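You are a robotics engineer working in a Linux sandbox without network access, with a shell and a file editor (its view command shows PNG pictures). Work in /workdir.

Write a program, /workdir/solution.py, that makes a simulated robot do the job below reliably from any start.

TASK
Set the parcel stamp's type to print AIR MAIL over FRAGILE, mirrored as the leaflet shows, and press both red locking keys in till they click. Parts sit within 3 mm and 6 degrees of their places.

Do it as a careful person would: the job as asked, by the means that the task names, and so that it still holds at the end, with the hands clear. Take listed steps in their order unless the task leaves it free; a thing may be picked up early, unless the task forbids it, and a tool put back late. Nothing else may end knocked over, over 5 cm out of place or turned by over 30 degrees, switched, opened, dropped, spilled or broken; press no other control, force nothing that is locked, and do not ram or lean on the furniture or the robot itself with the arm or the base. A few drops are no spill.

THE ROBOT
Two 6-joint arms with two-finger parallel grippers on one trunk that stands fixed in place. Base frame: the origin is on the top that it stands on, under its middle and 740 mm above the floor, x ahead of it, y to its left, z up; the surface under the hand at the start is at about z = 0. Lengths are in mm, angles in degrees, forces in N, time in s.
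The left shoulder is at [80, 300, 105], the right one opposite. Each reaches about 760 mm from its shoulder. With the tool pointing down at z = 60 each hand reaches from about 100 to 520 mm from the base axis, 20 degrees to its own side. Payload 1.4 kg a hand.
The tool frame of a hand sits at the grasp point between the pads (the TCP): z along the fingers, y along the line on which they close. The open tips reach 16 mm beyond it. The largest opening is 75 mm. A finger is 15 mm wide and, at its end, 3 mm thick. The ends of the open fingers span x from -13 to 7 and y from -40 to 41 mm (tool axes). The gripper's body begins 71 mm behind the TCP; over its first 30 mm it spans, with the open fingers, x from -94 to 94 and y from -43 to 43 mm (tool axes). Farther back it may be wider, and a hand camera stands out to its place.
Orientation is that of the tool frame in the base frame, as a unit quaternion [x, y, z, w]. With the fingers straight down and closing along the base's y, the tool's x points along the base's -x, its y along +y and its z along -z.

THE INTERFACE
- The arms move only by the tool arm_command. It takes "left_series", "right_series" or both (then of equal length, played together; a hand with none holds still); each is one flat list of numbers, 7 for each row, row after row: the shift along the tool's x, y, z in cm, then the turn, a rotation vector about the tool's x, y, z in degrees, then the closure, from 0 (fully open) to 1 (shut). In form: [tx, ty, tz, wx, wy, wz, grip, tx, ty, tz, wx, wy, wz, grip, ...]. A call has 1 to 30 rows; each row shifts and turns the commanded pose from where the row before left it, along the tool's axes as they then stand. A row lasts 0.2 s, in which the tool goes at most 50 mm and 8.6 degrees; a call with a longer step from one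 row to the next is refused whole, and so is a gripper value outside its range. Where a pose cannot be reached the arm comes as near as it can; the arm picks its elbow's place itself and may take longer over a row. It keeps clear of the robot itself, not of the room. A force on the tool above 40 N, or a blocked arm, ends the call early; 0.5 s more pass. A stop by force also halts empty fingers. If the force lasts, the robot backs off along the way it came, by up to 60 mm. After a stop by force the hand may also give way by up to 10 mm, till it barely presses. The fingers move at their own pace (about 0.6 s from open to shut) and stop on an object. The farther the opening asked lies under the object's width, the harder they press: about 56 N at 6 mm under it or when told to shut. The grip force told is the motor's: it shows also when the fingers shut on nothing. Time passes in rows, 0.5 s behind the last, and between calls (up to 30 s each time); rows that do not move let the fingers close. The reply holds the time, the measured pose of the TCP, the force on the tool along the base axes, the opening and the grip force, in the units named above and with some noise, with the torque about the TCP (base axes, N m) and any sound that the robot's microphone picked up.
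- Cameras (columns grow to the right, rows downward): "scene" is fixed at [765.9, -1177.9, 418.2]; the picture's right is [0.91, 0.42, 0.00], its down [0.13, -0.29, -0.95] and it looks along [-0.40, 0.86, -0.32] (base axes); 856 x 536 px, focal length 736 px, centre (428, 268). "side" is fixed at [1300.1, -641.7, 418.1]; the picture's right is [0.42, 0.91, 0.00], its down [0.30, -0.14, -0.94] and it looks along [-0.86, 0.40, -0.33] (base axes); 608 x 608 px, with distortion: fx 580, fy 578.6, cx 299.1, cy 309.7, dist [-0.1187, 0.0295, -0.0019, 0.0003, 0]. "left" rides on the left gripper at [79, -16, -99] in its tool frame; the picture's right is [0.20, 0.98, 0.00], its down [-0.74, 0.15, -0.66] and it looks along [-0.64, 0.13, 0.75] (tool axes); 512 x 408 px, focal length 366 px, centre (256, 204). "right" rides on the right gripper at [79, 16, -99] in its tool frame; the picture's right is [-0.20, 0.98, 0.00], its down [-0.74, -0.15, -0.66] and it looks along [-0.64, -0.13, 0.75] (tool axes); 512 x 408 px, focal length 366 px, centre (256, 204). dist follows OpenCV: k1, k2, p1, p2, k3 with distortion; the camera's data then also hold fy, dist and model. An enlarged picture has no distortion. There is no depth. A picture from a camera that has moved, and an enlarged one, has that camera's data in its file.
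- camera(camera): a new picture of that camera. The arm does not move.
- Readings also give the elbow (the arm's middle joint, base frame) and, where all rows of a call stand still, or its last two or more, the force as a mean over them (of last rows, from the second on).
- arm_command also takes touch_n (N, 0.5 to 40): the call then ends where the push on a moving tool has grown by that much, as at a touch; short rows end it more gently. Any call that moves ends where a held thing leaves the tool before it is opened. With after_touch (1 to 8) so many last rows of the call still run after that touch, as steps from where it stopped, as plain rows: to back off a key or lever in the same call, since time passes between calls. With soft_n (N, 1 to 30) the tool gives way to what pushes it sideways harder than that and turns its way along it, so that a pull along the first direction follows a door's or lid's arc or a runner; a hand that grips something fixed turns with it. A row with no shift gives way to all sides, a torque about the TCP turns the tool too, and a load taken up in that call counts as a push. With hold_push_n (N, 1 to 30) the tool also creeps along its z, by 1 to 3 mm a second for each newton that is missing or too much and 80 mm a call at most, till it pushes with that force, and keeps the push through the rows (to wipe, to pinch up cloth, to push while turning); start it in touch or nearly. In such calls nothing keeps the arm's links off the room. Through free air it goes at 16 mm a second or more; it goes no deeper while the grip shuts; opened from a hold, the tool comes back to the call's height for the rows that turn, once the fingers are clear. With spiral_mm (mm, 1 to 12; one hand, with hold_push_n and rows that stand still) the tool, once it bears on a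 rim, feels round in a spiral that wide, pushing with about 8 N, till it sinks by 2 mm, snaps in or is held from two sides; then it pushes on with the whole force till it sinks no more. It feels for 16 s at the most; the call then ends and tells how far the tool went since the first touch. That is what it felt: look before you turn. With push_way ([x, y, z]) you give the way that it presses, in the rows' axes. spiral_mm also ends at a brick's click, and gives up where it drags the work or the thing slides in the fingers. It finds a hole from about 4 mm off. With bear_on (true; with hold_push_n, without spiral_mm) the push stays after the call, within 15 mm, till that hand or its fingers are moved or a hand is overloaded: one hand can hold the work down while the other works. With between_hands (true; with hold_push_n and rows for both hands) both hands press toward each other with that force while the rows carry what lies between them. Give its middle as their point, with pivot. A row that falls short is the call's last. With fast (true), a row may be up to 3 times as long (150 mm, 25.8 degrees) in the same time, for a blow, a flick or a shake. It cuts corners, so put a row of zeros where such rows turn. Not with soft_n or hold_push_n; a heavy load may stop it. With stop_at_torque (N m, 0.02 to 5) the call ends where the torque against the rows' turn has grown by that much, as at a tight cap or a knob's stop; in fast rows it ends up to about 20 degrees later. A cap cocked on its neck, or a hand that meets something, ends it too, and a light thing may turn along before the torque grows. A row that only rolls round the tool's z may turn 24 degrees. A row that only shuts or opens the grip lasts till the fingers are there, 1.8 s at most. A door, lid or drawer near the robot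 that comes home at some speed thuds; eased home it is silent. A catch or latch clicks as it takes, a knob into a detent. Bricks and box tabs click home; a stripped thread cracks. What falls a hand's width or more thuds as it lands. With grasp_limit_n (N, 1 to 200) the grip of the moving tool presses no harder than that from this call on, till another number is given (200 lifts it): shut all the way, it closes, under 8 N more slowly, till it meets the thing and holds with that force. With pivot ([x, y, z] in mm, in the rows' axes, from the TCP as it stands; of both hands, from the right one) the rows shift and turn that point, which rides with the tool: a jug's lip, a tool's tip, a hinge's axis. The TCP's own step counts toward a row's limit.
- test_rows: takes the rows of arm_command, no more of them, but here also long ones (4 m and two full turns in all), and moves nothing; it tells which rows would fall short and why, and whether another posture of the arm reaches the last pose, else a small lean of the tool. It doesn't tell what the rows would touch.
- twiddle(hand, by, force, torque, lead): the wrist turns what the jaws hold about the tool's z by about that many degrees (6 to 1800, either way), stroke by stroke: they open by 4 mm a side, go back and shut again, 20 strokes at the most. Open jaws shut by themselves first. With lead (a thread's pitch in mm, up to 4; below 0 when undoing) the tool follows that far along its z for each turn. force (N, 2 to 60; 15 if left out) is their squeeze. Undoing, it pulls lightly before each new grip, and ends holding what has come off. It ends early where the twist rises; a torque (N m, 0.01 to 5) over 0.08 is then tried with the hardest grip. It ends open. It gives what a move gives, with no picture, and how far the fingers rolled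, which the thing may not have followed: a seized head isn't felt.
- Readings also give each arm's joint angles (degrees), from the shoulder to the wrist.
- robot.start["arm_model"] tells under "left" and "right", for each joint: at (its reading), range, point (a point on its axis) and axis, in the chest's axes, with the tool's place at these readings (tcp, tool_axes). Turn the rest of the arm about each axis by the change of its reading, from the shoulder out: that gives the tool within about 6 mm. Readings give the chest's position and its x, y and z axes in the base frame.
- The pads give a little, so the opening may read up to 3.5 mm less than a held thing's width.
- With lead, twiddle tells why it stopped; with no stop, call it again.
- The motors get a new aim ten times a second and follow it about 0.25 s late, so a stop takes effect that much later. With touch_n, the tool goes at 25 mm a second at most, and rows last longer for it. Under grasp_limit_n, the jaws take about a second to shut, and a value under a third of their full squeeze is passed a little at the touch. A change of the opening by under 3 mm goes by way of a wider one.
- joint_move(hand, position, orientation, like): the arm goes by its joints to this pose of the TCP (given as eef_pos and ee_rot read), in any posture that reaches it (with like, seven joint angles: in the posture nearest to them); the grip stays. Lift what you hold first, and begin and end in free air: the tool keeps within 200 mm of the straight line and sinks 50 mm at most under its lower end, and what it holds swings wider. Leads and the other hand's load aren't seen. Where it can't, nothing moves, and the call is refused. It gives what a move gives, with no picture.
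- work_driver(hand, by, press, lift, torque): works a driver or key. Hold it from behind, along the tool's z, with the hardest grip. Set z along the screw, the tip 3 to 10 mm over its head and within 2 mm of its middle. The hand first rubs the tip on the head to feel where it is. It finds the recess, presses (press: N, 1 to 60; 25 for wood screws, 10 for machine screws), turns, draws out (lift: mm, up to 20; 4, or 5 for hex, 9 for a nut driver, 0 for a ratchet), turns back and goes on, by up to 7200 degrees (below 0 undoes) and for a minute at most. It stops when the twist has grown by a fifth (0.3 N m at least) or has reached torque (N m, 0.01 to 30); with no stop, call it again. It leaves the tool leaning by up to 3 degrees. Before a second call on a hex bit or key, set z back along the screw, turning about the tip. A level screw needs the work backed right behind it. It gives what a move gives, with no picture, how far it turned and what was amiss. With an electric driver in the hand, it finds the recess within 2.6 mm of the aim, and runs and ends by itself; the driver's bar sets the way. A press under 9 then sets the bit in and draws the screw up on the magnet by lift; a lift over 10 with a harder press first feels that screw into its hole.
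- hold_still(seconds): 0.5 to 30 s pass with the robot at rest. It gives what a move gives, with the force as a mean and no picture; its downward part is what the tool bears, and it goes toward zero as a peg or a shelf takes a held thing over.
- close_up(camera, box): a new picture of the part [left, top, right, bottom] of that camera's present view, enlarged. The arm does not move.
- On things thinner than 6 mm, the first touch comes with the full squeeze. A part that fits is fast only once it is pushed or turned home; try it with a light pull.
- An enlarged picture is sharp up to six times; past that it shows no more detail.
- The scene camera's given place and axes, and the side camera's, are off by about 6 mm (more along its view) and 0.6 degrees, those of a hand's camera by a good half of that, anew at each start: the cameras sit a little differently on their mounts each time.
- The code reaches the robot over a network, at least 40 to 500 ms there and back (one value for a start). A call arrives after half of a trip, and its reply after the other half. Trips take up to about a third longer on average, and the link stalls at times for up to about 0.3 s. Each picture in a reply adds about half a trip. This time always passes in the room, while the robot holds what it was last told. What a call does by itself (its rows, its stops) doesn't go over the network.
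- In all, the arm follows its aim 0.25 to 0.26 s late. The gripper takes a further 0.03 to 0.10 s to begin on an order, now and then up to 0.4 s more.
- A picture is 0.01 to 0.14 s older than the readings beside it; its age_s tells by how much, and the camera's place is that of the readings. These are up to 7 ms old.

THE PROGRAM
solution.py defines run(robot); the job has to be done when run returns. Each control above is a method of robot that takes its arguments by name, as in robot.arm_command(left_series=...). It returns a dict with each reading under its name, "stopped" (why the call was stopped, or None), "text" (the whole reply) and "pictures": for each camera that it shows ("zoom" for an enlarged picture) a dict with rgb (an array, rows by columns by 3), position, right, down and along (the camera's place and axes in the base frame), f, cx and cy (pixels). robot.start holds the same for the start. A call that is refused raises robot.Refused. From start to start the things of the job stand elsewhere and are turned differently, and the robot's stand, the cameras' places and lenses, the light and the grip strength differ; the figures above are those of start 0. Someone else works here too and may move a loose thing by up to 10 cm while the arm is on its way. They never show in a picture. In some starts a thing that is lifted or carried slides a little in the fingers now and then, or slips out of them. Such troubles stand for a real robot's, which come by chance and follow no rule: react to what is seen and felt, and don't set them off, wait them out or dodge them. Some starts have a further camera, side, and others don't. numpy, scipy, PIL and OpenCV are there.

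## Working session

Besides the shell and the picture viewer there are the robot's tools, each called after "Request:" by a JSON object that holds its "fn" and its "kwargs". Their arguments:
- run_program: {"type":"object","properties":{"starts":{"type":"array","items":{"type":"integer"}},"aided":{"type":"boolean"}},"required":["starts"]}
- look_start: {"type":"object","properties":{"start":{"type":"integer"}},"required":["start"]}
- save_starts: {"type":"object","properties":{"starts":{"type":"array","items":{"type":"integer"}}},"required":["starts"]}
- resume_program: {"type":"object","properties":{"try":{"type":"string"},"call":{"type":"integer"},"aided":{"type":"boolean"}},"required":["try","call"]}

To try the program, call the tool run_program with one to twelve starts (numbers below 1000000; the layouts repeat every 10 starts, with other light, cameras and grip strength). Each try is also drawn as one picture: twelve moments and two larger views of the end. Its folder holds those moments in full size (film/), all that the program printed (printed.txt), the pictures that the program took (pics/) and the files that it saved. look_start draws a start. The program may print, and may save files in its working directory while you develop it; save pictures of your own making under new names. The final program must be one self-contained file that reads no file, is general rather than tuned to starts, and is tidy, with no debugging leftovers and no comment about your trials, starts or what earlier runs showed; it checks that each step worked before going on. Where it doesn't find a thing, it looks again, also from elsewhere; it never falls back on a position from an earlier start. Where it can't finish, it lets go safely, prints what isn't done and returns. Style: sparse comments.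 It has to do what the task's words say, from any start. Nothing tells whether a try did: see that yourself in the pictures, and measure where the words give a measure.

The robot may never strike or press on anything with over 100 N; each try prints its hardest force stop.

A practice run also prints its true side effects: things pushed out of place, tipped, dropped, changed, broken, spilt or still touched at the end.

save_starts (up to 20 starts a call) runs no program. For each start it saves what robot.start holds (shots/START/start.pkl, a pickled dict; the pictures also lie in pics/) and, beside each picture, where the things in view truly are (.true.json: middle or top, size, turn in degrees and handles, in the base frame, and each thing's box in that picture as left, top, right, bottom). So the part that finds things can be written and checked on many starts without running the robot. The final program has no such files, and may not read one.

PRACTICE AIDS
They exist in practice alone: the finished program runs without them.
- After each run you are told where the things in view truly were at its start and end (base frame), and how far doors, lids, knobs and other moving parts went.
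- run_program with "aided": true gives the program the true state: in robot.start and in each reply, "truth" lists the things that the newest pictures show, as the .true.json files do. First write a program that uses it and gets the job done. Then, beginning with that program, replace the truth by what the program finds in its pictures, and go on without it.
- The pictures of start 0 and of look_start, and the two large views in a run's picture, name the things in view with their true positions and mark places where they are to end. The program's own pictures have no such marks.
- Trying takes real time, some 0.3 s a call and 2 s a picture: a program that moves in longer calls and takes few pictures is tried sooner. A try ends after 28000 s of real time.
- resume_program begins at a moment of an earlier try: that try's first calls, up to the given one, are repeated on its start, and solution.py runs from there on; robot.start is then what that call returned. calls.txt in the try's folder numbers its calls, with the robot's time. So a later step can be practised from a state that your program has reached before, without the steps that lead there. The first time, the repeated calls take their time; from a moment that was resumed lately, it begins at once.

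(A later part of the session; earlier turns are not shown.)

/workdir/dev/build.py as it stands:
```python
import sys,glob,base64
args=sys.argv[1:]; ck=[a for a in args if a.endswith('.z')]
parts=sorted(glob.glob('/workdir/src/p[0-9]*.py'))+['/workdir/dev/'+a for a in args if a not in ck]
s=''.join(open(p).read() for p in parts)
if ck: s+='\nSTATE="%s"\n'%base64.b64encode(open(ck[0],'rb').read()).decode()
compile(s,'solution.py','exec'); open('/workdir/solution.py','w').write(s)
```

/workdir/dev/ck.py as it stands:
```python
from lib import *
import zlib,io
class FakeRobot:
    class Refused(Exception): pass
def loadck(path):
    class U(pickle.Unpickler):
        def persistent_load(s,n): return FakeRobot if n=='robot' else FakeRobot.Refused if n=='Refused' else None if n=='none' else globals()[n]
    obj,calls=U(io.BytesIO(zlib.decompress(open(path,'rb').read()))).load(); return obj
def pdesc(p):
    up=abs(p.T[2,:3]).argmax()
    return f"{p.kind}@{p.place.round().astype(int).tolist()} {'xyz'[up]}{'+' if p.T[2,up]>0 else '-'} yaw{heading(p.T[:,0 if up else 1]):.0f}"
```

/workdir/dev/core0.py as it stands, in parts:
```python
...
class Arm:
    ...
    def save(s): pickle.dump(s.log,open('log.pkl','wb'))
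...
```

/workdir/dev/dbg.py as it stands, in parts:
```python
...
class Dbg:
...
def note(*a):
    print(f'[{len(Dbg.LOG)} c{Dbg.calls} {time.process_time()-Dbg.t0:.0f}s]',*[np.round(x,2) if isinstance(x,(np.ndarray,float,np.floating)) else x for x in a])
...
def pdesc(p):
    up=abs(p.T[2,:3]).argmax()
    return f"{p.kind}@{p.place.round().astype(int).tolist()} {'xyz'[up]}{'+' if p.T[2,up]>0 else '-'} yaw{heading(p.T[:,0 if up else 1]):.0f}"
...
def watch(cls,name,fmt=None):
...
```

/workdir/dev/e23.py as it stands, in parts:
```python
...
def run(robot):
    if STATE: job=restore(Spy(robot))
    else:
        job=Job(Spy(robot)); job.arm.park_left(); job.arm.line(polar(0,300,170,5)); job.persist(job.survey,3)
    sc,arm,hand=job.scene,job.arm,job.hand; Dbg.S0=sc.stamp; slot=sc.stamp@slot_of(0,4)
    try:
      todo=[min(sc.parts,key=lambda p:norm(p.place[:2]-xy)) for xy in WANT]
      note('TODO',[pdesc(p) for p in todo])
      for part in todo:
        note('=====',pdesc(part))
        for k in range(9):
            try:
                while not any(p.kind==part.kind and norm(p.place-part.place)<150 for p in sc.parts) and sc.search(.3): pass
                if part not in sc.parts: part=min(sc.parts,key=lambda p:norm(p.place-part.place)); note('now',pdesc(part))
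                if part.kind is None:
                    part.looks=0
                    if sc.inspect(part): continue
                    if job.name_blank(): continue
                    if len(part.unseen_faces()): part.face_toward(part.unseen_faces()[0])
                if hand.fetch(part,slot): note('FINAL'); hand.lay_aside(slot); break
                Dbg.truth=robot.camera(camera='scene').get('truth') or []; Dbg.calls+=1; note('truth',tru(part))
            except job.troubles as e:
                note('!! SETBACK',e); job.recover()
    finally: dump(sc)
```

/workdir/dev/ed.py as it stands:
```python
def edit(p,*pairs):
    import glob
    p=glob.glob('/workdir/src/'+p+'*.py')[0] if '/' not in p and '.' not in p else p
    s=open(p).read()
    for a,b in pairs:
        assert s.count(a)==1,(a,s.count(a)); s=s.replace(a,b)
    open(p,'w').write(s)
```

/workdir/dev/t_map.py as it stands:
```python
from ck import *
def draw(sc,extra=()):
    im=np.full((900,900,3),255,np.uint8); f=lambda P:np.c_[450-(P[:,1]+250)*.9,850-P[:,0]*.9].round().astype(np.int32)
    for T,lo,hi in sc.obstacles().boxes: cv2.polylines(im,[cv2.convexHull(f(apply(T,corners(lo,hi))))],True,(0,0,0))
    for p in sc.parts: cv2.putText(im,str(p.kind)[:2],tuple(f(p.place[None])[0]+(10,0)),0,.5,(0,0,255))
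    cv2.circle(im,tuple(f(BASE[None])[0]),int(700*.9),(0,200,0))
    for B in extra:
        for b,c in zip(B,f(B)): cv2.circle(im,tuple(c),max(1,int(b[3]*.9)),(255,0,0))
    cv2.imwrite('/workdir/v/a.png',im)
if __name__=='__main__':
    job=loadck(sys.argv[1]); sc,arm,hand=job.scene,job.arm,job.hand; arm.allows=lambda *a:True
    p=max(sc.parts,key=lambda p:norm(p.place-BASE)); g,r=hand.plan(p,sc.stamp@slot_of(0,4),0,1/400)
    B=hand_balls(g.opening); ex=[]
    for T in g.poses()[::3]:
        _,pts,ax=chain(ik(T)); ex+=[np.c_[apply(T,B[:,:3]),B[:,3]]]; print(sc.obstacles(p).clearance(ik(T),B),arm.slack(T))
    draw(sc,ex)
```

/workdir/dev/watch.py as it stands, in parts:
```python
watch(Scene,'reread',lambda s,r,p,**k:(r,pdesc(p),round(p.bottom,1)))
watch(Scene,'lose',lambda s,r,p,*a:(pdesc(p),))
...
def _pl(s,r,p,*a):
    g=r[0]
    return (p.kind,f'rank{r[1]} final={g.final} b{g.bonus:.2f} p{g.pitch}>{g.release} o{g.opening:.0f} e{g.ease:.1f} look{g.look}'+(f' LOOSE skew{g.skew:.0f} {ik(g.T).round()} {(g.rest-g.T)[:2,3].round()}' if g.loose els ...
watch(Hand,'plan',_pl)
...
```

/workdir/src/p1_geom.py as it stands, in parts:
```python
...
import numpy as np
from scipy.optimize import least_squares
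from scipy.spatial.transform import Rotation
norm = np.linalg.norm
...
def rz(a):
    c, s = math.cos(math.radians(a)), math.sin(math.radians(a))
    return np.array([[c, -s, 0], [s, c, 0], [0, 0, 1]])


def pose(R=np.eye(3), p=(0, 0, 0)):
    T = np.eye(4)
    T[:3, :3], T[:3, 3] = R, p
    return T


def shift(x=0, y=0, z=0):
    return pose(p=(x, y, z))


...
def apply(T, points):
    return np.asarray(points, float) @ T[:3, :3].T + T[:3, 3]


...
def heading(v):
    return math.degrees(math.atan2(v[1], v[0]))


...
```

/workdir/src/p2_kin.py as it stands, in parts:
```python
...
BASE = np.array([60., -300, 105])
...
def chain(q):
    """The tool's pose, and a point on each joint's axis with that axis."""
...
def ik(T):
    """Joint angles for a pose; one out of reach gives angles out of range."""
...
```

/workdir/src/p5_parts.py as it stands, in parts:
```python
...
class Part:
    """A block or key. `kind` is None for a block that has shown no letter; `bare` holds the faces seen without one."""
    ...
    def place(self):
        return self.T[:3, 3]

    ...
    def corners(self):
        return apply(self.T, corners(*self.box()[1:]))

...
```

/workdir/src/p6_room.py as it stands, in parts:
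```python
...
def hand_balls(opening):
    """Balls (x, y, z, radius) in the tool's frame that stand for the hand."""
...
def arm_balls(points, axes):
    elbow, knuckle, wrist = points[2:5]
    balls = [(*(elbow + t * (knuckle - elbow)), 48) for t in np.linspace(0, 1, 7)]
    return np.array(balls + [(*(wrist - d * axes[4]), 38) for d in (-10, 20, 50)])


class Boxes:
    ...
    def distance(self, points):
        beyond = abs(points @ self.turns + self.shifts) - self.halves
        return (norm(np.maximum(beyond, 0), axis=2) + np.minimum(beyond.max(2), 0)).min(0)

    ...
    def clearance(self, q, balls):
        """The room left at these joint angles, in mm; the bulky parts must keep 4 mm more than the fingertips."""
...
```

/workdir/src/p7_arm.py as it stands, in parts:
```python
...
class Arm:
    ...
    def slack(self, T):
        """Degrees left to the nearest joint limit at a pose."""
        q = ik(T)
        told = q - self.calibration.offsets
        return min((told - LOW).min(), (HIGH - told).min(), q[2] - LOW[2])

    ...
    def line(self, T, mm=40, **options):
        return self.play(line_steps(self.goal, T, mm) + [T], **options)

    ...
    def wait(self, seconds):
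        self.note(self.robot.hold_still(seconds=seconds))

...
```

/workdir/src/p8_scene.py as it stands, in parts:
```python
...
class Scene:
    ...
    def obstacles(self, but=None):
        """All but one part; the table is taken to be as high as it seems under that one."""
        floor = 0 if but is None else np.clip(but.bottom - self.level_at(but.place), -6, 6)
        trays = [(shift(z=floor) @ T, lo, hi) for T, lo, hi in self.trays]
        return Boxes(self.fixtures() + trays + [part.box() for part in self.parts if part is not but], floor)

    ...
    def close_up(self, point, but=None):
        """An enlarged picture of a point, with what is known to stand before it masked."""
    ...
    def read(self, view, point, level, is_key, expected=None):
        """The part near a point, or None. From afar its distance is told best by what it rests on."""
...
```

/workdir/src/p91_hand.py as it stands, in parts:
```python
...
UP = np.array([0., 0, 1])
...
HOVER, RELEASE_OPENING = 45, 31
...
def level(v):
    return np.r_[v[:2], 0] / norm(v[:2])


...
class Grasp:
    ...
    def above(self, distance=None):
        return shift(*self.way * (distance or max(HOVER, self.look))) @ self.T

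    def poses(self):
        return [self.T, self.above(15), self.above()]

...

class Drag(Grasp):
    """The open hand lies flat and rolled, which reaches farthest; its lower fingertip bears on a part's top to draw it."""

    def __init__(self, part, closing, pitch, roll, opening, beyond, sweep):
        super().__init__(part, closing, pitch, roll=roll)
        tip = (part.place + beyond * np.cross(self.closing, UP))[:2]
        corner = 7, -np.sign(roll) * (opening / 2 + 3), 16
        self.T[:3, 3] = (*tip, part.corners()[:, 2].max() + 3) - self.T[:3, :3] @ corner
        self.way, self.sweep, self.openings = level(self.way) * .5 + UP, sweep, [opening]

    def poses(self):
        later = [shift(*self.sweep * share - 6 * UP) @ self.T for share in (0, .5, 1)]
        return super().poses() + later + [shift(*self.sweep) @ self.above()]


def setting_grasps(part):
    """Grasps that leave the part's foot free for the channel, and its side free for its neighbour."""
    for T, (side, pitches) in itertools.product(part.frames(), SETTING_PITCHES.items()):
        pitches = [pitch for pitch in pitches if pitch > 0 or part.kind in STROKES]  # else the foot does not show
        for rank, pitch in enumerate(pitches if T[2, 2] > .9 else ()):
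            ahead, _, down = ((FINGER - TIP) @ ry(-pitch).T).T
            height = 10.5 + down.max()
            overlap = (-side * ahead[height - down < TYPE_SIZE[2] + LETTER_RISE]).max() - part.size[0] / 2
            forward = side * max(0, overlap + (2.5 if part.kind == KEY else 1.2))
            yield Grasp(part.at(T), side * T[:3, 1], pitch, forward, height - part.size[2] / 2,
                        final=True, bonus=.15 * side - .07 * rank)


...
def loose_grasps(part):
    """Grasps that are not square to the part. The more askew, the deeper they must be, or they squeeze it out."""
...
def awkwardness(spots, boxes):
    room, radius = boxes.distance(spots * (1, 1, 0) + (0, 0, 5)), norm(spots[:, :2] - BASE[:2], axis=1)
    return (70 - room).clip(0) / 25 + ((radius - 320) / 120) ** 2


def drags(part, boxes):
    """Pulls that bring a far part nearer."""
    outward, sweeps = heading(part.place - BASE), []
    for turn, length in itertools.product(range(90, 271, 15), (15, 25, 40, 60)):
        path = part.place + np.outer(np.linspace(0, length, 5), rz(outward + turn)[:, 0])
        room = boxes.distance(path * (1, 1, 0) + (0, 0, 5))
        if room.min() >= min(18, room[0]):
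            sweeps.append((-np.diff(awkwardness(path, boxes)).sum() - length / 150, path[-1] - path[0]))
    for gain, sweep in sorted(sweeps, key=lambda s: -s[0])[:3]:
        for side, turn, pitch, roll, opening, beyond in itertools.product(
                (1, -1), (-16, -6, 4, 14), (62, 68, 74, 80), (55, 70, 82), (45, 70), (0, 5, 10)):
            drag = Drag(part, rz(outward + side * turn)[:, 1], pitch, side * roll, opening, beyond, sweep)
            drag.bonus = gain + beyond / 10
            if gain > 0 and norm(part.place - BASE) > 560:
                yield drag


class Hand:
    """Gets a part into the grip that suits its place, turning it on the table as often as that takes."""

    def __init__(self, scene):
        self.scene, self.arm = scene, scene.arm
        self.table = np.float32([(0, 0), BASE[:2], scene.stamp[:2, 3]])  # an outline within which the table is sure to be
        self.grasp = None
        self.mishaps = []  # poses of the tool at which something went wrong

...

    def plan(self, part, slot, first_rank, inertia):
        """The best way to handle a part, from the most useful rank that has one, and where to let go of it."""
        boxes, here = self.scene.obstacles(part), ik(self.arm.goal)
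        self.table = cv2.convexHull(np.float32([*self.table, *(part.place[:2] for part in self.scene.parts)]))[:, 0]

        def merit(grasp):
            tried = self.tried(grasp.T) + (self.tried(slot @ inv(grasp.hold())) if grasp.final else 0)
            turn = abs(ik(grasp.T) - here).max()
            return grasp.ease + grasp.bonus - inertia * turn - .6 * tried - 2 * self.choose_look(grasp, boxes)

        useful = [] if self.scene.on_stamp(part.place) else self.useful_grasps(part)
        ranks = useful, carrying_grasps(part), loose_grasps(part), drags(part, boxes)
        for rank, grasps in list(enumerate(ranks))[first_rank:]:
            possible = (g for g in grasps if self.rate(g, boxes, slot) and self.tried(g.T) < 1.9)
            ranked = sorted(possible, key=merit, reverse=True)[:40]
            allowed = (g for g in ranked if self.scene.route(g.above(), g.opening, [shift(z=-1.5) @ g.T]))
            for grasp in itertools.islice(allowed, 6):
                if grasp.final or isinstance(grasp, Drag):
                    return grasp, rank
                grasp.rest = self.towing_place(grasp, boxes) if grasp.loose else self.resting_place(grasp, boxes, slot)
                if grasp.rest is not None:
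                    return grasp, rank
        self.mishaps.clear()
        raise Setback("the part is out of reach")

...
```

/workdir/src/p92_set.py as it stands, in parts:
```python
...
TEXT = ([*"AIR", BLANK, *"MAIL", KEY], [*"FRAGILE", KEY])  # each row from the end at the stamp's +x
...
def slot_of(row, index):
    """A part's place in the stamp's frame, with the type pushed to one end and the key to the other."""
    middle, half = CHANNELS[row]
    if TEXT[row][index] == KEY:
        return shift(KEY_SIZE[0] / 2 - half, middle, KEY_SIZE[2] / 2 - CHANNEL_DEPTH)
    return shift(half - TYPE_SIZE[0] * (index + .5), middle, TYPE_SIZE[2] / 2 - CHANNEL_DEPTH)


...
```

```bash
cd /workdir/dev; export OMP_NUM_THREADS=1; cat > t_k.py <<'E'
from t_map import *
job=loadck('../runs/041_start52/ck_0149.z'); sc,arm,hand=job.scene,job.arm,job.hand; arm.allows=lambda *a:True
p=min(sc.parts,key=lambda p:norm(p.place[:2]-(809,-281))); p.T=pose(rz(33),(816,-279,10))
boxes=sc.obstacles(p); outward=heading(p.place-BASE); res=[]
for side,turn,pitch,roll,opening,beyond in itertools.product((1,-1),(-26,-16,-6,4,14,24,34),(56,62,68,74,80,86),(30,42,55,70,82,95,110),(20,45,70),(0,5)):
    d=Drag(p,rz(outward+side*turn)[:,1],pitch,side*roll,opening,beyond,rz(outward-135)[:,0]*40)
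    P=d.poses(); sl=min(arm.slack(T) for T in P)
    if sl<-1: continue
    B=hand_balls(opening); cl=[boxes.clearance(ik(T),B) for T in P]
    res.append((min(cl),sl,side,turn,pitch,roll,opening,beyond,np.round(cl),ik(d.T).round()))
res.sort(key=lambda r:-min(r[0],r[1]*2))
for r in res[:25]: print(*[np.round(x,1) for x in r])
print(len(res))
E
python3 t_k.py
```

```text
-0.5 3.9 1 14 80 70 45 0 [ 2.  6. 14. -1.  4.  4. 39.] [ -6.  82.  30. -11.  69.  66.]
-1.4 3.0 1 14 80 70 70 0 [ 1.  5. 11. -1.  4.  4. 39.] [-6. 81. 29. -9. 69. 66.]
-4.8 13.4 1 14 86 70 70 0 [ 1.  4. 14. -5. -5. -5. 39.] [ -6.  79.  40. -24.  69.  68.]
-4.9 4.1 1 14 80 70 20 0 [-1.  8. 16. -5. -0. -0. 39.] [ -6.  83.  30. -12.  68.  66.]
-5.0 1.2 1 14 80 82 45 0 [-1.  8. 18. -5.  2.  2. 39.] [ -7.  84.  27. -10.  68.  78.]
-5.4 8.3 1 14 86 70 70 5 [-1.  4. 12. -5. -5. -5. 38.] [ -6.  81.  34. -21.  69.  68.]
-7.1 6.3 1 4 74 82 70 0 [-4.  1. 12. -7.  4. 10. 35.] [-4. 77. 32. -3. 81. 79.]
-7.5 8.4 1 14 80 55 70 0 [-6. -4. -3. -8. -5. -1. 32.] [ -4.  77.  34. -11.  71.  51.]
-7.8 9.5 1 14 86 82 70 0 [-4.  5. 18. -8. -7. -7. 33.] [ -7.  81.  36. -23.  68.  80.]
-7.8 5.8 1 4 68 95 20 0 [-7. -1. 11. -8.  4. -1. 35.] [-4. 79. 32.  2. 81. 91.]
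-8.3 7.8 1 14 80 55 45 0 [-7. -4.  1. -8. -3.  5. 31.] [ -5.  79.  34. -12.  70.  51.]
-8.3 18.3 1 4 80 82 70 0 [-7. -2. 11. -8.  2.  2. 35.] [ -4.  74.  44. -18.  81.  80.]
-8.4 12.3 -1 -26 68 82 20 0 [-8. -7.  3. -8. -7.  1. 31.] [ -1.  74.  38.   2.  64. -94.]
-8.4 5.3 -1 -26 68 82 45 0 [-8. -7.  3. -8. -7.  1. 31.] [ -1.  76.  31.   7.  64. -94.]
-8.5 13.3 1 4 74 95 45 0 [-8. -1. 11. -8.  1. -6. 35.] [ -5.  77.  39. -10.  80.  92.]
-8.5 9.0 1 4 74 95 70 0 [-8. -1. 11. -8.  1. -6. 35.] [-5. 77. 35. -6. 80. 92.]
-8.7 8.3 -1 -26 74 70 45 5 [-8. -7.  3. -9. -7. -2. 31.] [ -2.  76.  34.  -3.  62. -79.]
-8.7 -1.0 -1 -26 74 70 70 5 [-8. -7.  3. -9. -7. -2. 31.] [ -2.  80.  25.   3.  62. -79.]
-8.9 1.8 1 4 74 95 70 5 [-9. -4. 11. -7.  1. -6. 35.] [-5. 81. 28. -2. 80. 92.]
-8.9 7.7 1 4 74 95 45 5 [-9. -4. 11. -7.  1. -6. 35.] [-5. 79. 34. -7. 80. 92.]
-8.9 18.9 -1 -26 80 70 70 0 [-9. -7.  5. -9. -6. -5. 33.] [ -3.  73.  45. -16.  60. -76.]
-9.0 15.1 -1 -26 80 70 70 5 [-9. -7.  3. -9. -7. -6. 31.] [ -2.  75.  41. -14.  61. -76.]
-9.0 6.8 1 14 80 55 20 0 [-6. -0.  9. -9. -5. -5. 24.] [ -6.  80.  33. -13.  69.  51.]
-9.1 14.3 -1 -26 74 70 20 5 [-8. -7.  3. -9. -9. -9. 29.] [ -2.  75.  40.  -7.  62. -79.]
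-9.1 9.2 -1 -26 68 95 70 0 [-9. -7.  3. -9. -6. -0. 31.] [  -0.   74.   35.    5.   64. -106.]
1197
```

```bash
cd /workdir/dev; export OMP_NUM_THREADS=1; cat > t_k.py <<'E'
from t_map import *
job=loadck('../runs/041_start52/ck_0149.z'); sc,arm,hand=job.scene,job.arm,job.hand; arm.allows=lambda *a:True
p=min(sc.parts,key=lambda p:norm(p.place[:2]-(809,-281))); p.T=pose(rz(33),(float(sys.argv[1]),-279,10))
boxes=sc.obstacles(p); outward=heading(p.place-BASE); res=[]
def mk(x,side,sw=-135):
    turn,pitch,roll,opening,beyond=x
    return Drag(p,rz(outward+side*turn)[:,1],pitch,side*roll,opening,beyond,rz(outward+sw)[:,0]*40)
def val(x,side):
    d=mk(x,side); P=d.poses(); sl=min(arm.slack(T) for T in P); B=hand_balls(x[3])
    return min(sl*2,min(boxes.clearance(ik(T),B) for T in P))
def why(T,op):
    q=ik(T); T,points,axes=chain(q); balls=hand_balls(op)
    h=np.c_[apply(T,balls[:,:3]),balls[:,3]+np.interp(balls[:,2],(-50,-10),(4,0))]; ev=np.vstack([h,arm_balls(points,axes)]); loc=np.vstack([balls,arm_balls(points,axes)])
    a=boxes.distance(ev[:,:3])-ev[:,3]; b=ev[:,2]-ev[:,3]
    return 'box',a.min().round(1),loc[a.argmin()].round(),ev[a.argmin(),:3].round(),'floor',b.min().round(1),loc[b.argmin()].round()
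rng=np.random.default_rng(0)
for side,x in ((1,(14,80,70,45,0)),(-1,(-26,74,70,45,5)),(1,(4,74,82,70,0))):
    x=np.array(x,float); v=val(x,side)
    for k in range(500):
        y=x+rng.normal(size=5)*(3,3,5,8,2)*(1-k/550); y[3]=np.clip(y[3],5,75); y[4]=max(y[4],0); w=val(y,side)
        if w>v: x,v=y,w
    print(side,x,v); d=mk(x,side)
    for T in d.poses()[::3]: print('   ',round(arm.slack(T),1),*why(T,x[3]))
E
python3 t_k.py 816; python3 t_k.py 830
```

```text
1 [12.85 78.35 75.89 48.84  0.  ] 2.9860957209764862
    1.6 box 4.1 [  7. -49. -51.   0.] [ 750. -302.   16.] floor 11.3 [  7. -49. -44.   0.]
    1.7 box 3.0 [ 465. -342.  123.   48.] [ 465. -342.  123.] floor 5.3 [  7. -49. -44.   0.]
    35.7 box 38.4 [  7. -27.  16.   0.] [ 767. -314.   68.] floor 56.3 [  7. -49. -44.   0.]
-1 [-30.55  69.13  69.79  24.24   0.  ] -7.6586642060840635
    -1.7 box -7.6 [-55.  33. -37.   0.] [ 741. -250.   46.] floor 17.4 [  86.   17. -109.   19.]
    -0.6 box -7.7 [-67.  37. -44.   0.] [ 729. -243.   43.] floor 11.4 [  86.   17. -109.   19.]
    31.8 box 34.0 [  86.   17. -109.   19.] [ 701. -450.   85.] floor 62.4 [  86.   17. -109.   19.]
1 [13.24 79.43 74.78 61.26  0.  ] 3.7994248844222893
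    2.6 box 4.7 [  7. -56. -51.   0.] [ 750. -302.   14.] floor 10.2 [  7. -55. -44.   0.]
    2.7 box 3.8 [  7. -56. -51.   0.] [ 750. -302.    8.] floor 4.2 [  7. -55. -44.   0.]
    36.0 box 38.5 [  7. -34.  16.   0.] [ 767. -314.   68.] floor 55.2 [  7. -55. -44.   0.]
1 [ 4.32 77.64 93.04 63.45  0.  ] -7.98390906930905
    -3.8 box -5.0 [ -2. -51. -72.  12.] [ 742. -296.   26.] floor 5.5 [-85. -51. -72.  12.]
    -3.8 box -8.0 [ -2. -51. -72.  12.] [ 742. -296.   20.] floor -0.5 [-85. -51. -72.  12.]
    26.4 box 36.6 [  7. -37.   4.   0.] [ 768. -311.   68.] floor 50.5 [-85. -51. -72.  12.]
-1 [-35.07  73.8   98.97  40.57   2.1 ] -8.434108461634025
    -2.4 box -8.4 [-54.  45. -51.   0.] [ 739. -276.   12.] floor 1.7 [-94.  45. -51.   0.]
    -2.2 box -8.4 [-85.  39. -72.  12.] [ 704. -262.   13.] floor -4.3 [-94.  45. -51.   0.]
    5.2 box 34.8 [-15.  26.   4.   0.] [ 763. -311.   66.] floor 46.7 [-94.  45. -51.   0.]
1 [ 4.63 78.32 90.56 67.05  0.  ] -7.773450394078964
    -3.9 box -4.8 [ -2. -53. -72.  12.] [ 742. -297.   25.] floor 8.3 [-85. -53. -72.  12.]
    -3.8 box -7.8 [ -2. -53. -72.  12.] [ 742. -297.   19.] floor 2.3 [-85. -53. -72.  12.]
    28.8 box 36.8 [  7. -39.   4.   0.] [ 768. -312.   68.] floor 53.3 [-85. -53. -72.  12.]
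```

```bash
cd /workdir/dev; export OMP_NUM_THREADS=1; python3 - <<'E'
from ed import edit
s=open('/workdir/src/p91_hand.py').read()
a=s.index('class Drag(Grasp):'); b=s.index('def setting_grasps')
s=s[:a]+'''class Drag(Grasp):
    """The open hand lies flat and rolled, which reaches farthest; its lower fingertip draws a part by its top."""

    def __init__(self, part, sweep, side, turn, pitch, roll, opening, beyond):
        super().__init__(part, rz(heading(part.place - BASE) + side * turn)[:, 1], pitch, roll=side * roll)
        tip = (part.place + beyond * np.cross(self.closing, UP))[:2]
        corner = 7, -side * (opening / 2 + 3), 16
        self.T[:3, 3] = (*tip, part.corners()[:, 2].max() + 3) - self.T[:3, :3] @ corner
        self.way, self.sweep, self.openings, self.bonus = level(self.way) * .5 + UP, sweep, [opening], beyond / 10

    def poses(self):
        later = [shift(*self.sweep * share - 6 * UP) @ self.T for share in (0, .5, 1)]
        return super().poses() + later + [shift(*self.sweep) @ self.above()]


'''+s[b:]
a=s.index('def drags(part, boxes):'); b=s.index('class Hand:')
s=s[:a]+'''def sweeps(part, boxes):
    """The three best free ways along the table that bring a far part nearer."""
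    outward, found = part.place - BASE, []
    for turn, length in itertools.product(range(90, 271, 15), (15, 25, 40, 60)):
        path = part.place + np.outer(np.linspace(0, length, 5), rz(heading(outward) + turn)[:, 0])
        room, gain = boxes.distance(path * (1, 1, 0) + (0, 0, 5)), -np.diff(awkwardness(path, boxes)).sum() - length / 150
        if norm(outward) > 560 and gain > 0 and room.min() >= min(18, room[0]):
            found.append((gain, path[-1] - path[0]))
    return [sweep for _, sweep in sorted(found, key=lambda f: -f[0])[:3]]


def drags(part, boxes):
    for way in itertools.product(
            sweeps(part, boxes), (1, -1), (-16, -6, 4, 14), (62, 68, 74, 80), (55, 70, 82), (45, 70), (0, 5, 10)):
        yield Drag(part, *way)


'''+s[b:]
open('/workdir/src/p91_hand.py','w').write(s)
edit('p91',
('''    def plan(self, part, slot, first_rank, inertia):''','''    def tight_drags(self, part, boxes):
        """The roomiest drags that there are, for a part at the very end of the reach."""
        def cost(x, sweep, side):
            drag = Drag(part, sweep, side, *x)
            poses, balls = drag.poses(), hand_balls(drag.openings[0])
            room = min(min(2 * self.arm.slack(T), boxes.clearance(ik(T), balls)) for T in poses[:1] + poses[3:-1])
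            return -min(room, 4) - 4 * drag.bonus

        ranges = (-35, 25), (66, 86), (55, 100), (20, 75), (-4, 4)
        for way in itertools.product(sweeps(part, boxes)[:2], (1, -1)):
            yield Drag(part, *way, *differential_evolution(cost, ranges, way, maxiter=25, popsize=6, seed=0, polish=False).x)

    def plan(self, part, slot, first_rank, inertia):'''),
("loose_grasps(part), drags(part, boxes)\n","loose_grasps(part), drags(part, boxes), self.tight_drags(part, boxes)\n"))
edit('p1_',("import least_squares","import differential_evolution, least_squares"))
E
cat > t_k.py <<'E'
from t_map import *
job=loadck('../runs/041_start52/ck_0149.z'); sc,arm,hand=job.scene,job.arm,job.hand; arm.allows=lambda *a:True
p=min(sc.parts,key=lambda p:norm(p.place[:2]-(809,-281)))
for full in (0,1):
  if full:
    for r in (0,1): sc.rows[r][:]=[Part(k,slot_of(r,i)) for i,k in enumerate(TEXT[r][:9 if r==0 else 7])]
    sc.parts[:]=[q for q in sc.parts if q is p or q.kind in('T','Y','P')]
  for x in (800,810,816,822,828):
    p.T=pose(rz(33),(x,-279,10)); t=time.time()
    try:
        g,r=hand.plan(p,sc.stamp@slot_of(1,7),3,1/400); B=hand_balls(g.opening); bx=sc.obstacles(p)
        print(full,x,r,round(g.ease,2),'beyond',round(g.bonus*10,1),'op',round(g.opening),ik(g.T).round(),[round(bx.clearance(ik(T),B),1) for T in g.poses()],round(min(arm.slack(T) for T in g.poses()),1),round(time.time()-t))
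    except Setback as e: print(full,x,e,round(time.time()-t))
E
python3 t_k.py
```

```text
0 800 4 0.96 beyond 3.8 op 31 [-7. 81. 28. -4. 65. 70.] [np.float64(5.2), np.float64(9.4), np.float64(15.5), np.float64(4.0), np.float64(8.3), np.float64(4.1), np.float64(51.6)] 2.4 14
0 810 4 0.94 beyond 1.4 op 46 [-7. 82. 29. -8. 67. 70.] [np.float64(5.5), np.float64(10.0), np.float64(16.4), np.float64(3.9), np.float64(5.4), np.float64(4.0), np.float64(49.0)] 2.6 14
0 816 4 0.91 beyond 0.1 op 66 [-6. 82. 28. -9. 69. 70.] [np.float64(5.1), np.float64(9.7), np.float64(17.1), np.float64(3.9), np.float64(3.9), np.float64(3.9), np.float64(46.9)] 2.0 14
0 822 4 0.72 beyond -3.6 op 69 [-6. 82. 28. -9. 71. 73.] [np.float64(4.4), np.float64(8.6), np.float64(19.0), np.float64(3.0), np.float64(3.0), np.float64(3.0), np.float64(46.1)] 1.7 16
0 828 the part is out of reach 20
1 800 4 1.08 beyond 2.7 op 33 [-7. 80. 30. -4. 65. 69.] [np.float64(5.1), np.float64(9.3), np.float64(15.1), np.float64(3.9), np.float64(8.7), np.float64(4.3), np.float64(53.0)] 4.3 18
1 810 4 1.04 beyond -0.5 op 71 [-6. 80. 30. -6. 68. 70.] [np.float64(5.1), np.float64(9.6), np.float64(17.1), np.float64(4.0), np.float64(6.0), np.float64(4.2), np.float64(49.9)] 3.6 20
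1 816 4 1.04 beyond -1.0 op 75 [ -6.  79.  32. -11.  70.  70.] [np.float64(4.2), np.float64(8.9), np.float64(16.3), np.float64(3.1), np.float64(3.5), np.float64(3.4), np.float64(46.5)] 6.4 15
1 822 the part is out of reach 19
1 828 the part is out of reach 17
```

```bash
cd /workdir/dev; sed -i 's/for k in range(9):/for k in range(8):/' e23.py; python3 build.py dbg.py watch.py e23.py ../runs/041_start52/ck_0149.z
```

```text
(no output)
```

Request:
{"fn": "resume_program", "kwargs": {"try": "041_start52", "call": 149}}

```text
start 52: the program crashed; ended at 312 s after 25 calls; force stops 0; side effects: none; picture: runs/045_start52/film.png
truly, at the start (base frame, mm): letter a type block middle [349.0, 30.0, 12.0], turned 157.0 degrees; letter a type block middle [334.0, -106.0, 12.0], turned 34.0 degrees; letter a type block middle [137.0, -168.0, 12.0], turned -65.0 degrees; letter i type block middle [267.0, -306.0, 12.0], turned -128.0 degrees; letter i type block middle [278.0, -172.0, 12.0], turned 158.0 degrees; letter i type block middle [364.0, -364.0, 12.0], turned 33.0 degrees; letter r type block middle [763.0, -520.0, 12.0], turned 51.0 degrees; letter r type block middle [428.0, -580.0, 12.0], turned -161.0 degrees; blank type block middle [369.0, -578.0, 11.0], turned -72.0 degrees; letter m type block middle [589.0, -278.0, 12.0], turned -148.0 degrees; letter l type block middle [312.0, -397.0, 12.0], turned 35.0 degrees; letter l type block middle [545.0, -291.0, 12.0], turned -41.0 degrees; letter f type block middle [463.0, -92.0, 12.0], turned -50.0 degrees; letter g type block middle [473.0, -187.0, 12.0], turned -91.0 degrees; letter e type block middle [128.0, 12.0, 12.0], turned -47.0 degrees; locking key middle [494.0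, -360.0, 10.0], turned -108.0 degrees
truly, at the end (base frame, mm): letter a type block middle [334.0, -106.0, 12.0], turned 34.0 degrees; letter a type block middle [137.0, -168.0, 12.0], turned -65.0 degrees; letter i type block middle [267.0, -306.0, 12.0], turned -128.0 degrees; letter i type block middle [278.0, -172.0, 12.0], turned 158.0 degrees; letter i type block middle [364.0, -364.0, 12.0], turned 33.0 degrees; letter r type block middle [763.0, -520.0, 12.0], turned 51.0 degrees; letter r type block middle [428.0, -580.0, 12.0], turned -161.0 degrees; blank type block middle [369.0, -578.0, 11.0], turned -72.0 degrees; letter m type block middle [589.0, -278.0, 12.0], turned -148.0 degrees; letter l type block middle [312.0, -397.0, 12.0], turned 35.0 degrees; letter l type block middle [545.0, -291.0, 12.0], turned -41.0 degrees; letter f type block middle [463.0, -92.0, 12.0], turned -50.0 degrees; letter g type block middle [473.0, -187.0, 12.0], turned -91.0 degrees; locking key middle [494.0, -360.0, 10.0], turned -108.0 degrees; locking key middle [785.0, -280.0, 7.0], turned 37.0 degrees; letter p type block middle [704.0, -456.0, 20.0], turned -45.0 degrees
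[0 c149 0s] TODO ['key@[809, -281, 14] y+ yaw-71']
[0 c149 0s] ===== key@[809, -281, 14] y+ yaw-71
[0 c150 3s] plan key rank3 final=False b0.50 p80>80 o45 e1.1 look75 DRAG -135 L60 turn14 [ -7.  81.  31. -11.  68.  78.]
[1 c153 3s] reread True key@[816, -279, 10] z+ yaw33 0.0
[1 c153 3s] examine True key@[816, -279, 10] z+ yaw33
[1 c154 18s] plan key rank4 final=False b0.12 p80.20487613541452>80.20487613541452 o68 e0.8 look9 DRAG -135 L60 turn14 [-6. 82. 28. -9. 69. 71.]
[2 c159 33s] plan key rank4 final=False b0.12 p80.20487613541452>80.20487613541452 o68 e0.8 look9 DRAG -135 L60 turn14 [-6. 82. 28. -9. 69. 71.]
[2 c168 33s] drag key@[774, -322, 10] z+ yaw33 r 715
[2 c169 33s] truth None
[2 c170 34s] plan key rank2 final=False b-2.07 p59>59 o33 e1.2 look30 LOOSE skew37 [-2. 68. 40. 13. 98. 37.] [-106.   28.]
Traceback (most recent call last):
  File "solution.py", line 2423, in run
    if hand.fetch(part,slot): note('FINAL'); hand.lay_aside(slot); break
       ~~~~~~~~~~^^^^^^^^^^^
  File "solution.py", line 1848, in fetch
    grasp = self.approach(part, slot)
  File "solution.py", line 1757, in approach
    self.find_again(part)
    ~~~~~~~~~~~~~~~^^^^^^
  File "solution.py", line 1732, in find_again
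    found = self.confirm(part)
  File "solution.py", line 1582, in confirm
    return hidden > .7 or self.scene.reread(part, lenient or hidden > .2)
                          ~~~~~~~~~~~~~~~~~^^^^^^^^^^^^^^^^^^^^^^^^^^^^^^
  File "solution.py", line 2323, in g
    x=fmt(s,r,*a,**k) if fmt else [r]
      ~~~^^^^^^^^^^^^
TypeError: <lambda>() takes 3 positional arguments but 4 were given
```

```bash
cd /workdir/dev; python3 - <<'E'
from ed import edit
edit('/workdir/dev/watch.py',("lambda s,r,p,**k:(r,pdesc(p),round(p.bottom,1))","lambda s,r,p,*a,**k:(r,pdesc(p),round(p.bottom,1))"),("p{g.pitch}>{g.release}","p{g.pitch:.0f}>{g.release:.0f}"))
E
cat > e25.py <<'E'

import PIL.Image
SHOTS=[]
def snap(arm,tag):
    r=arm.robot.close_up(camera='scene',box=[610,270,740,352]); im=r['pictures']['zoom']['rgb'].copy()
    cv2.putText(im,tag,(4,26),0,.9,(255,255,0),2); SHOTS.append(cv2.resize(im,(520,328)))
    rows=[np.hstack((SHOTS[i:i+4]+[SHOTS[0]*0]*3)[:4]) for i in range(0,len(SHOTS),4)]
    PIL.Image.fromarray(np.vstack(rows)).save('drag.png')
    note('snap',tag,(arm.T-arm.goal)[:3,3].round(1),arm.force.round(),[ (x['centre'],x['yaw'],x['tilt']) for x in Dbg.truth if 'key' in x['name']])
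def _drag(self, drag, part):
    arm, bearing = self.arm, shift(z=-14) @ self.arm.goal
    snap(arm,'above')
    stopped = arm.line(bearing, 3); snap(arm,'bearing')
    arm.line(shift(*drag.sweep*.25) @ bearing, 4); snap(arm,'quarter')
    arm.line(shift(*drag.sweep) @ bearing, 4); snap(arm,'end')
    part.T = shift(*drag.sweep) @ part.T
    arm.line(shift(z=HOVER + 10) @ arm.goal, 12)
Hand.drag=_drag
E
python3 build.py dbg.py watch.py e23.py e25.py ../runs/041_start52/ck_0149.z
```

```text
(no output)
```

Request:
{"fn": "resume_program", "kwargs": {"try": "041_start52", "call": 149, "aided": true}}

```text
start 52: the program ran to its end; ended at 328 s after 41 calls; force stops 0; side effects: none; picture: runs/046_start52/film.png
truly, at the start (base frame, mm): letter a type block middle [349.0, 30.0, 12.0], turned 157.0 degrees; letter a type block middle [334.0, -106.0, 12.0], turned 34.0 degrees; letter a type block middle [137.0, -168.0, 12.0], turned -65.0 degrees; letter i type block middle [267.0, -306.0, 12.0], turned -128.0 degrees; letter i type block middle [278.0, -172.0, 12.0], turned 158.0 degrees; letter i type block middle [364.0, -364.0, 12.0], turned 33.0 degrees; letter r type block middle [763.0, -520.0, 12.0], turned 51.0 degrees; letter r type block middle [428.0, -580.0, 12.0], turned -161.0 degrees; blank type block middle [369.0, -578.0, 11.0], turned -72.0 degrees; letter m type block middle [589.0, -278.0, 12.0], turned -148.0 degrees; letter l type block middle [312.0, -397.0, 12.0], turned 35.0 degrees; letter l type block middle [545.0, -291.0, 12.0], turned -41.0 degrees; letter f type block middle [463.0, -92.0, 12.0], turned -50.0 degrees; letter g type block middle [473.0, -187.0, 12.0], turned -91.0 degrees; letter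 e type block middle [128.0, 12.0, 12.0], turned -47.0 degrees; locking key middle [494.0, -360.0, 10.0], turned -108.0 degrees
truly, at the end (base frame, mm): letter a type block middle [334.0, -106.0, 12.0], turned 34.0 degrees; letter a type block middle [137.0, -168.0, 12.0], turned -65.0 degrees; letter i type block middle [267.0, -306.0, 12.0], turned -128.0 degrees; letter i type block middle [278.0, -172.0, 12.0], turned 158.0 degrees; letter i type block middle [364.0, -364.0, 12.0], turned 33.0 degrees; letter r type block middle [763.0, -520.0, 12.0], turned 51.0 degrees; letter r type block middle [428.0, -580.0, 12.0], turned -161.0 degrees; blank type block middle [369.0, -578.0, 11.0], turned -72.0 degrees; letter m type block middle [589.0, -278.0, 12.0], turned -148.0 degrees; letter l type block middle [312.0, -397.0, 12.0], turned 35.0 degrees; letter l type block middle [545.0, -291.0, 12.0], turned -41.0 degrees; letter g type block middle [473.0, -187.0, 12.0], turned -91.0 degrees; letter e type block middle [128.0, 12.0, 12.0], turned -47.0 degrees; locking key middle [494.0, -360.0, 10.0], turned -108.0 degrees; locking key middle [789.0, -275.0, 10.0], turned 31.0 degrees; letter t type block middle [632.0, -462.0, 20.0], turned -45.0 degrees
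[0 c149 0s] TODO ['key@[809, -281, 14] y+ yaw-71']
[0 c149 0s] ===== key@[809, -281, 14] y+ yaw-71
[0 c150 2s] plan key rank3 final=False b0.50 p80>80 o45 e1.1 look75 DRAG -135 L60 turn14 [ -7.  81.  31. -11.  68.  78.]
[1 c153 2s] reread True key@[816, -279, 10] z+ yaw33 0.0
[1 c153 2s] examine True key@[816, -279, 10] z+ yaw33
[1 c154 17s] plan key rank4 final=False b0.19 p80>80 o67 e0.7 look9 DRAG -135 L60 turn13 [-6. 82. 28. -9. 70. 72.]
[2 c159 30s] plan key rank4 final=False b0.19 p80>80 o67 e0.7 look9 DRAG -135 L60 turn13 [-6. 82. 28. -9. 70. 72.]
[2 c164 30s] snap above [-0.3 -0.7 -4.9] [12. -2. -3.] [([494.0, -360.0, 10.0], -108.0, 0)]
[2 c166 30s] snap bearing [0.5 1.  7.5] [-12.   1.   5.] [([494.0, -360.0, 10.0], -108.0, 0)]
[2 c168 31s] snap quarter [ 2.5  2.5 23.2] [-11.   2.   5.] [([494.0, -360.0, 10.0], -108.0, 0)]
[2 c170 31s] snap end [ 0.4  1.2 -2.6] [ 8. -0. -3.] [([494.0, -360.0, 10.0], -108.0, 0)]
[2 c172 31s] truth ('letter m ', [589.0, -278.0, 12.0], -148.0, 0)
[2 c173 33s] plan key rank2 final=False b-2.08 p59>59 o33 e1.2 look30 LOOSE skew37 [-2. 69. 40. 13. 98. 37.] [-106.   28.]
[3 c177 33s] reread False key@[774, -323, 10] z+ yaw33 0.0
[3 c177 33s] lose key@[774, -323, 10] z+ yaw33
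[4 c178 33s] !! SETBACK the part is not where it was
[4 c179 33s] recover None
[9 c190 35s] now key@[817, -272, 10] z+ yaw31
[9 c190 48s] ! plan the part is out of reach
[9 c190 48s] !! SETBACK the part is out of reach
[9 c190 48s] recover None
[9 c190 66s] ! plan the part is out of reach
[9 c190 66s] !! SETBACK the part is out of reach
[9 c190 66s] recover None
[9 c190 82s] ! plan the part is out of reach
[9 c190 82s] !! SETBACK the part is out of reach
[9 c190 82s] recover None
[9 c190 97s] ! plan the part is out of reach
[9 c190 97s] !! SETBACK the part is out of reach
[9 c190 97s] recover None
[9 c190 111s] ! plan the part is out of reach
[9 c190 111s] !! SETBACK the part is out of reach
[9 c190 111s] recover None
[9 c190 126s] ! plan the part is out of reach
[9 c190 126s] !! SETBACK the part is out of reach
[9 c190 126s] recover None
```

View /workdir/runs/046_start52/drag.png

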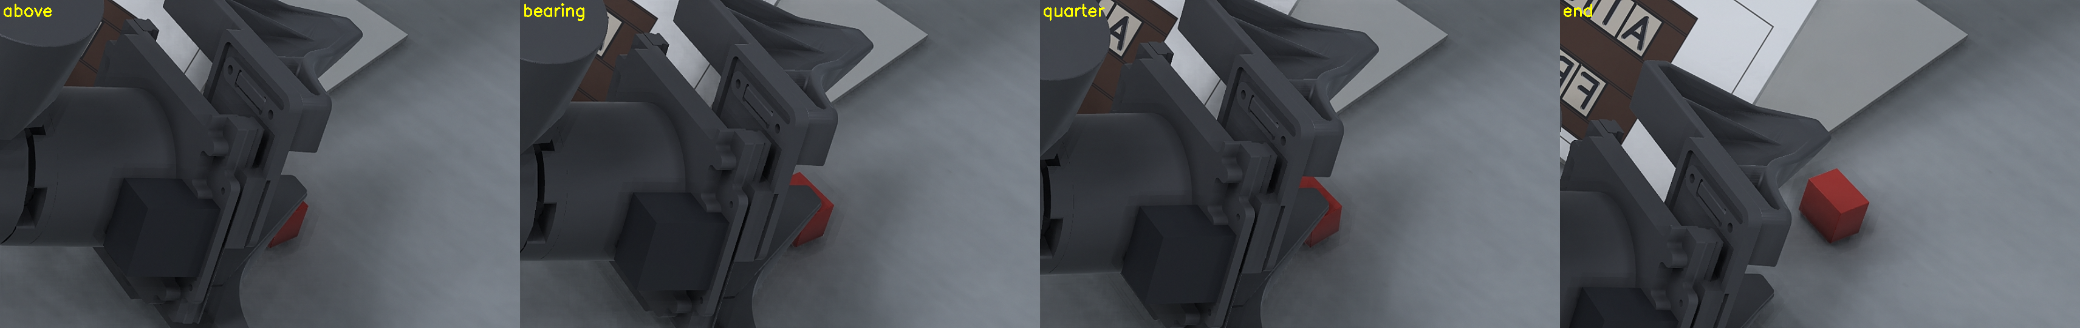

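```bash
cd /workdir/dev; cat > e26.py <<'E'

def _drag(self, drag, part):
    arm = self.arm; start=arm.goal
    def rep(tag): note(tag,'T',(arm.T-drag.T)[:3,3].round(1),'err',(arm.T-arm.goal)[:3,3].round(1),'dq',(ik(arm.goal)-ik(arm.T)).round(2),'q',ik(arm.T).round(1),arm.force.round())
    rep('above')
    up=shift(z=22)@start; arm.line(up,5); rep('up')
    for k in range(1,5): arm.line(shift(z=-2*k)@up,3); rep('down')
    up=arm.goal
    for s in (2,4,6,9,12,16,22,30): arm.line(shift(*drag.sweep/norm(drag.sweep)*s)@up,3); rep(f's{s}')
    arm.wait(2); rep('wait')
    for s in (22,12,0): arm.line(shift(*drag.sweep/norm(drag.sweep)*s)@up,3); rep(f'b{s}')
    raise SystemExit
Hand.drag=_drag
_r2=run
def run(robot):
    try: _r2(robot)
    except SystemExit: pass
E
python3 build.py dbg.py watch.py e23.py e26.py ../runs/041_start52/ck_0149.z
```

```text
(no output)
```

Request:
{"fn": "resume_program", "kwargs": {"try": "041_start52", "call": 149}}

```text
start 52: the program ran to its end; ended at 318 s after 32 calls; force stops 0; side effects: none; picture: runs/047_start52/film.png
truly, at the start (base frame, mm): letter a type block middle [349.0, 30.0, 12.0], turned 157.0 degrees; letter a type block middle [334.0, -106.0, 12.0], turned 34.0 degrees; letter a type block middle [137.0, -168.0, 12.0], turned -65.0 degrees; letter i type block middle [267.0, -306.0, 12.0], turned -128.0 degrees; letter i type block middle [278.0, -172.0, 12.0], turned 158.0 degrees; letter i type block middle [364.0, -364.0, 12.0], turned 33.0 degrees; letter r type block middle [763.0, -520.0, 12.0], turned 51.0 degrees; letter r type block middle [428.0, -580.0, 12.0], turned -161.0 degrees; blank type block middle [369.0, -578.0, 11.0], turned -72.0 degrees; letter m type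 block middle [589.0, -278.0, 12.0], turned -148.0 degrees; letter l type block middle [312.0, -397.0, 12.0], turned 35.0 degrees; letter l type block middle [545.0, -291.0, 12.0], turned -41.0 degrees; letter f type block middle [463.0, -92.0, 12.0], turned -50.0 degrees; letter g type block middle [473.0, -187.0, 12.0], turned -91.0 degrees; letter e type block middle [128.0, 12.0, 12.0], turned -47.0 degrees; locking key middle [494.0, -360.0, 10.0], turned -108.0 degrees
truly, at the end (base frame, mm): letter a type block middle [334.0, -106.0, 12.0], turned 34.0 degrees; letter a type block middle [137.0, -168.0, 12.0], turned -65.0 degrees; letter i type block middle [267.0, -306.0, 12.0], turned -128.0 degrees; letter i type block middle [278.0, -172.0, 12.0], turned 158.0 degrees; letter i type block middle [364.0, -364.0, 12.0], turned 33.0 degrees; letter r type block middle [763.0, -520.0, 12.0], turned 51.0 degrees; letter r type block middle [428.0, -580.0, 12.0], turned -161.0 degrees; blank type block middle [369.0, -578.0, 11.0], turned -72.0 degrees; letter m type block middle [589.0, -278.0, 12.0], turned -148.0 degrees; letter l type block middle [312.0, -397.0, 12.0], turned 35.0 degrees; letter l type block middle [545.0, -291.0, 12.0], turned -41.0 degrees; letter g type block middle [473.0, -187.0, 12.0], turned -91.0 degrees; letter e type block middle [128.0, 12.0, 12.0], turned -47.0 degrees; locking key middle [494.0, -360.0, 10.0], turned -108.0 degrees; locking key middle [788.0, -277.0, 10.0], turned 33.0 degrees; letter p type block middle [704.0, -456.0, 20.0], turned -45.0 degrees
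22.9] err [ 0.9 -0.6 -1.3] dq [ 0.05 -0.95  1.65 -0.64  0.08  0.32] q [-5.7 79.7 26.9 -6.1 70.2 70.7] [ 8. -2. -1.]
[2 c166 31s] down T [ 0.4  0.1 21.4] err [ 0.8 -0.1 -0.8] dq [ 0.02 -0.95  1.79 -0.86  0.11  0.29] q [-5.7 79.8 27.  -6.2 70.2 70.7] [ 5. -1. -1.]
[2 c167 31s] down T [-0.1  0.6 20.4] err [0.3 0.4 0.2] dq [-0.02 -0.43  1.03 -0.68  0.11  0.35] q [-5.6 79.4 27.9 -6.8 70.2 70.7] [-9.  0.  2.]
[2 c168 31s] down T [ 0.7  1.2 19.4] err [1.1 1.  1.2] dq [-0.08 -1.01  2.45 -1.51  0.05  0.33] q [-5.6 80.1 26.7 -6.3 70.3 70.7] [3. 0. 2.]
[2 c169 31s] down T [ 0.1  1.2 17.7] err [0.5 1.  1.5] dq [-0.1  -0.23  0.81 -0.51 -0.06  0.28] q [-5.6 79.5 28.5 -7.6 70.4 70.7] [-10.   1.   1.]
[2 c170 31s] s2 T [-0.3 -0.4 19.8] err [1.5 0.8 3.6] dq [-0.1  -0.6   1.72 -0.64 -0.07  0.37] q [-5.7 78.9 29.5 -8.4 70.3 70.6] [-12.   1.   1.]
[2 c171 31s] s4 T [-1.3 -2.  19.9] err [1.9 0.7 3.7] dq [-0.09 -0.74  1.96 -0.68 -0.1   0.31] q [-5.9 78.2 31.  -9.2 70.1 70.7] [-12.   2.   2.]
[2 c172 31s] s6 T [-2.8 -2.6 19.3] err [1.8 1.5 3.1] dq [-0.15 -0.6   1.4  -0.09 -0.09  0.32] q [ -6.   77.3  33.1 -10.6  70.   70.6] [-13.   1.   1.]
[2 c173 31s] s9 T [-5.4 -4.8 15.1] err [ 1.2  1.5 -1.1] dq [-0.15 -0.69  1.04 -0.16 -0.08  0.18] q [ -6.2  76.3  35.6 -11.5  69.7  70.7] [-9.  1.  0.]
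[2 c174 31s] s12 T [-7.  -6.9 13.2] err [ 1.6  1.6 -2.9] dq [-0.2  -0.92  1.37 -0.61 -0.31  0.24] q [ -6.4  75.6  37.2 -12.1  69.7  70.6] [ 4. -0. -2.]
[2 c175 31s] s16 T [-10.6 -10.1  11.4] err [ 0.8  1.2 -4.8] dq [-0.15 -0.71  0.66 -0.3  -0.21  0.17] q [ -6.7  74.2  40.2 -13.5  69.3  70.6] [ 7. -1. -2.]
[2 c176 31s] s22 T [-15.1 -13.8  11.9] err [ 0.5  2.  -4.3] dq [-0.22 -0.43  0.11  0.06 -0.31 -0.02] q [ -7.1  72.4  44.  -15.5  69.   70.7] [ 6.  0. -1.]
[2 c177 31s] s30 T [-20.1 -20.   12.2] err [ 1.   1.5 -4. ] dq [-0.2  -0.56  0.55 -0.42 -0.37 -0.11] q [ -7.8  70.6  47.3 -16.8  68.4  70.7] [ 9.  0. -2.]
[2 c178 31s] wait T [-20.1 -20.2  12.3] err [ 1.   1.4 -3.9] dq [-0.19 -0.55  0.57 -0.44 -0.36 -0.11] q [ -7.8  70.6  47.2 -16.8  68.4  70.7] [ 8. -0. -2.]
[2 c179 31s] b22 T [-14.8 -14.9  17.4] err [0.8 0.9 1.2] dq [-0.06 -0.24  0.42  0.26  0.1   0.16] q [ -7.3  72.2  43.6 -15.7  68.6  70.5] [-8. -0.  1.]
[2 c180 31s] b12 T [-8.5 -8.  18.1] err [0.2 0.5 1.9] dq [0.   0.   0.05 0.44 0.23 0.18] q [ -6.6  74.7  38.5 -13.1  69.2  70.7] [-6.  0.  1.]
[2 c181 31s] b0 T [-0.6  0.6 14.2] err [-0.2  0.4 -2. ] dq [ 0.   -0.3   0.41 -0.38  0.19  0.24] q [-5.7 79.5 28.9 -7.7 70.1 70.8] [10. -2. -1.]
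```

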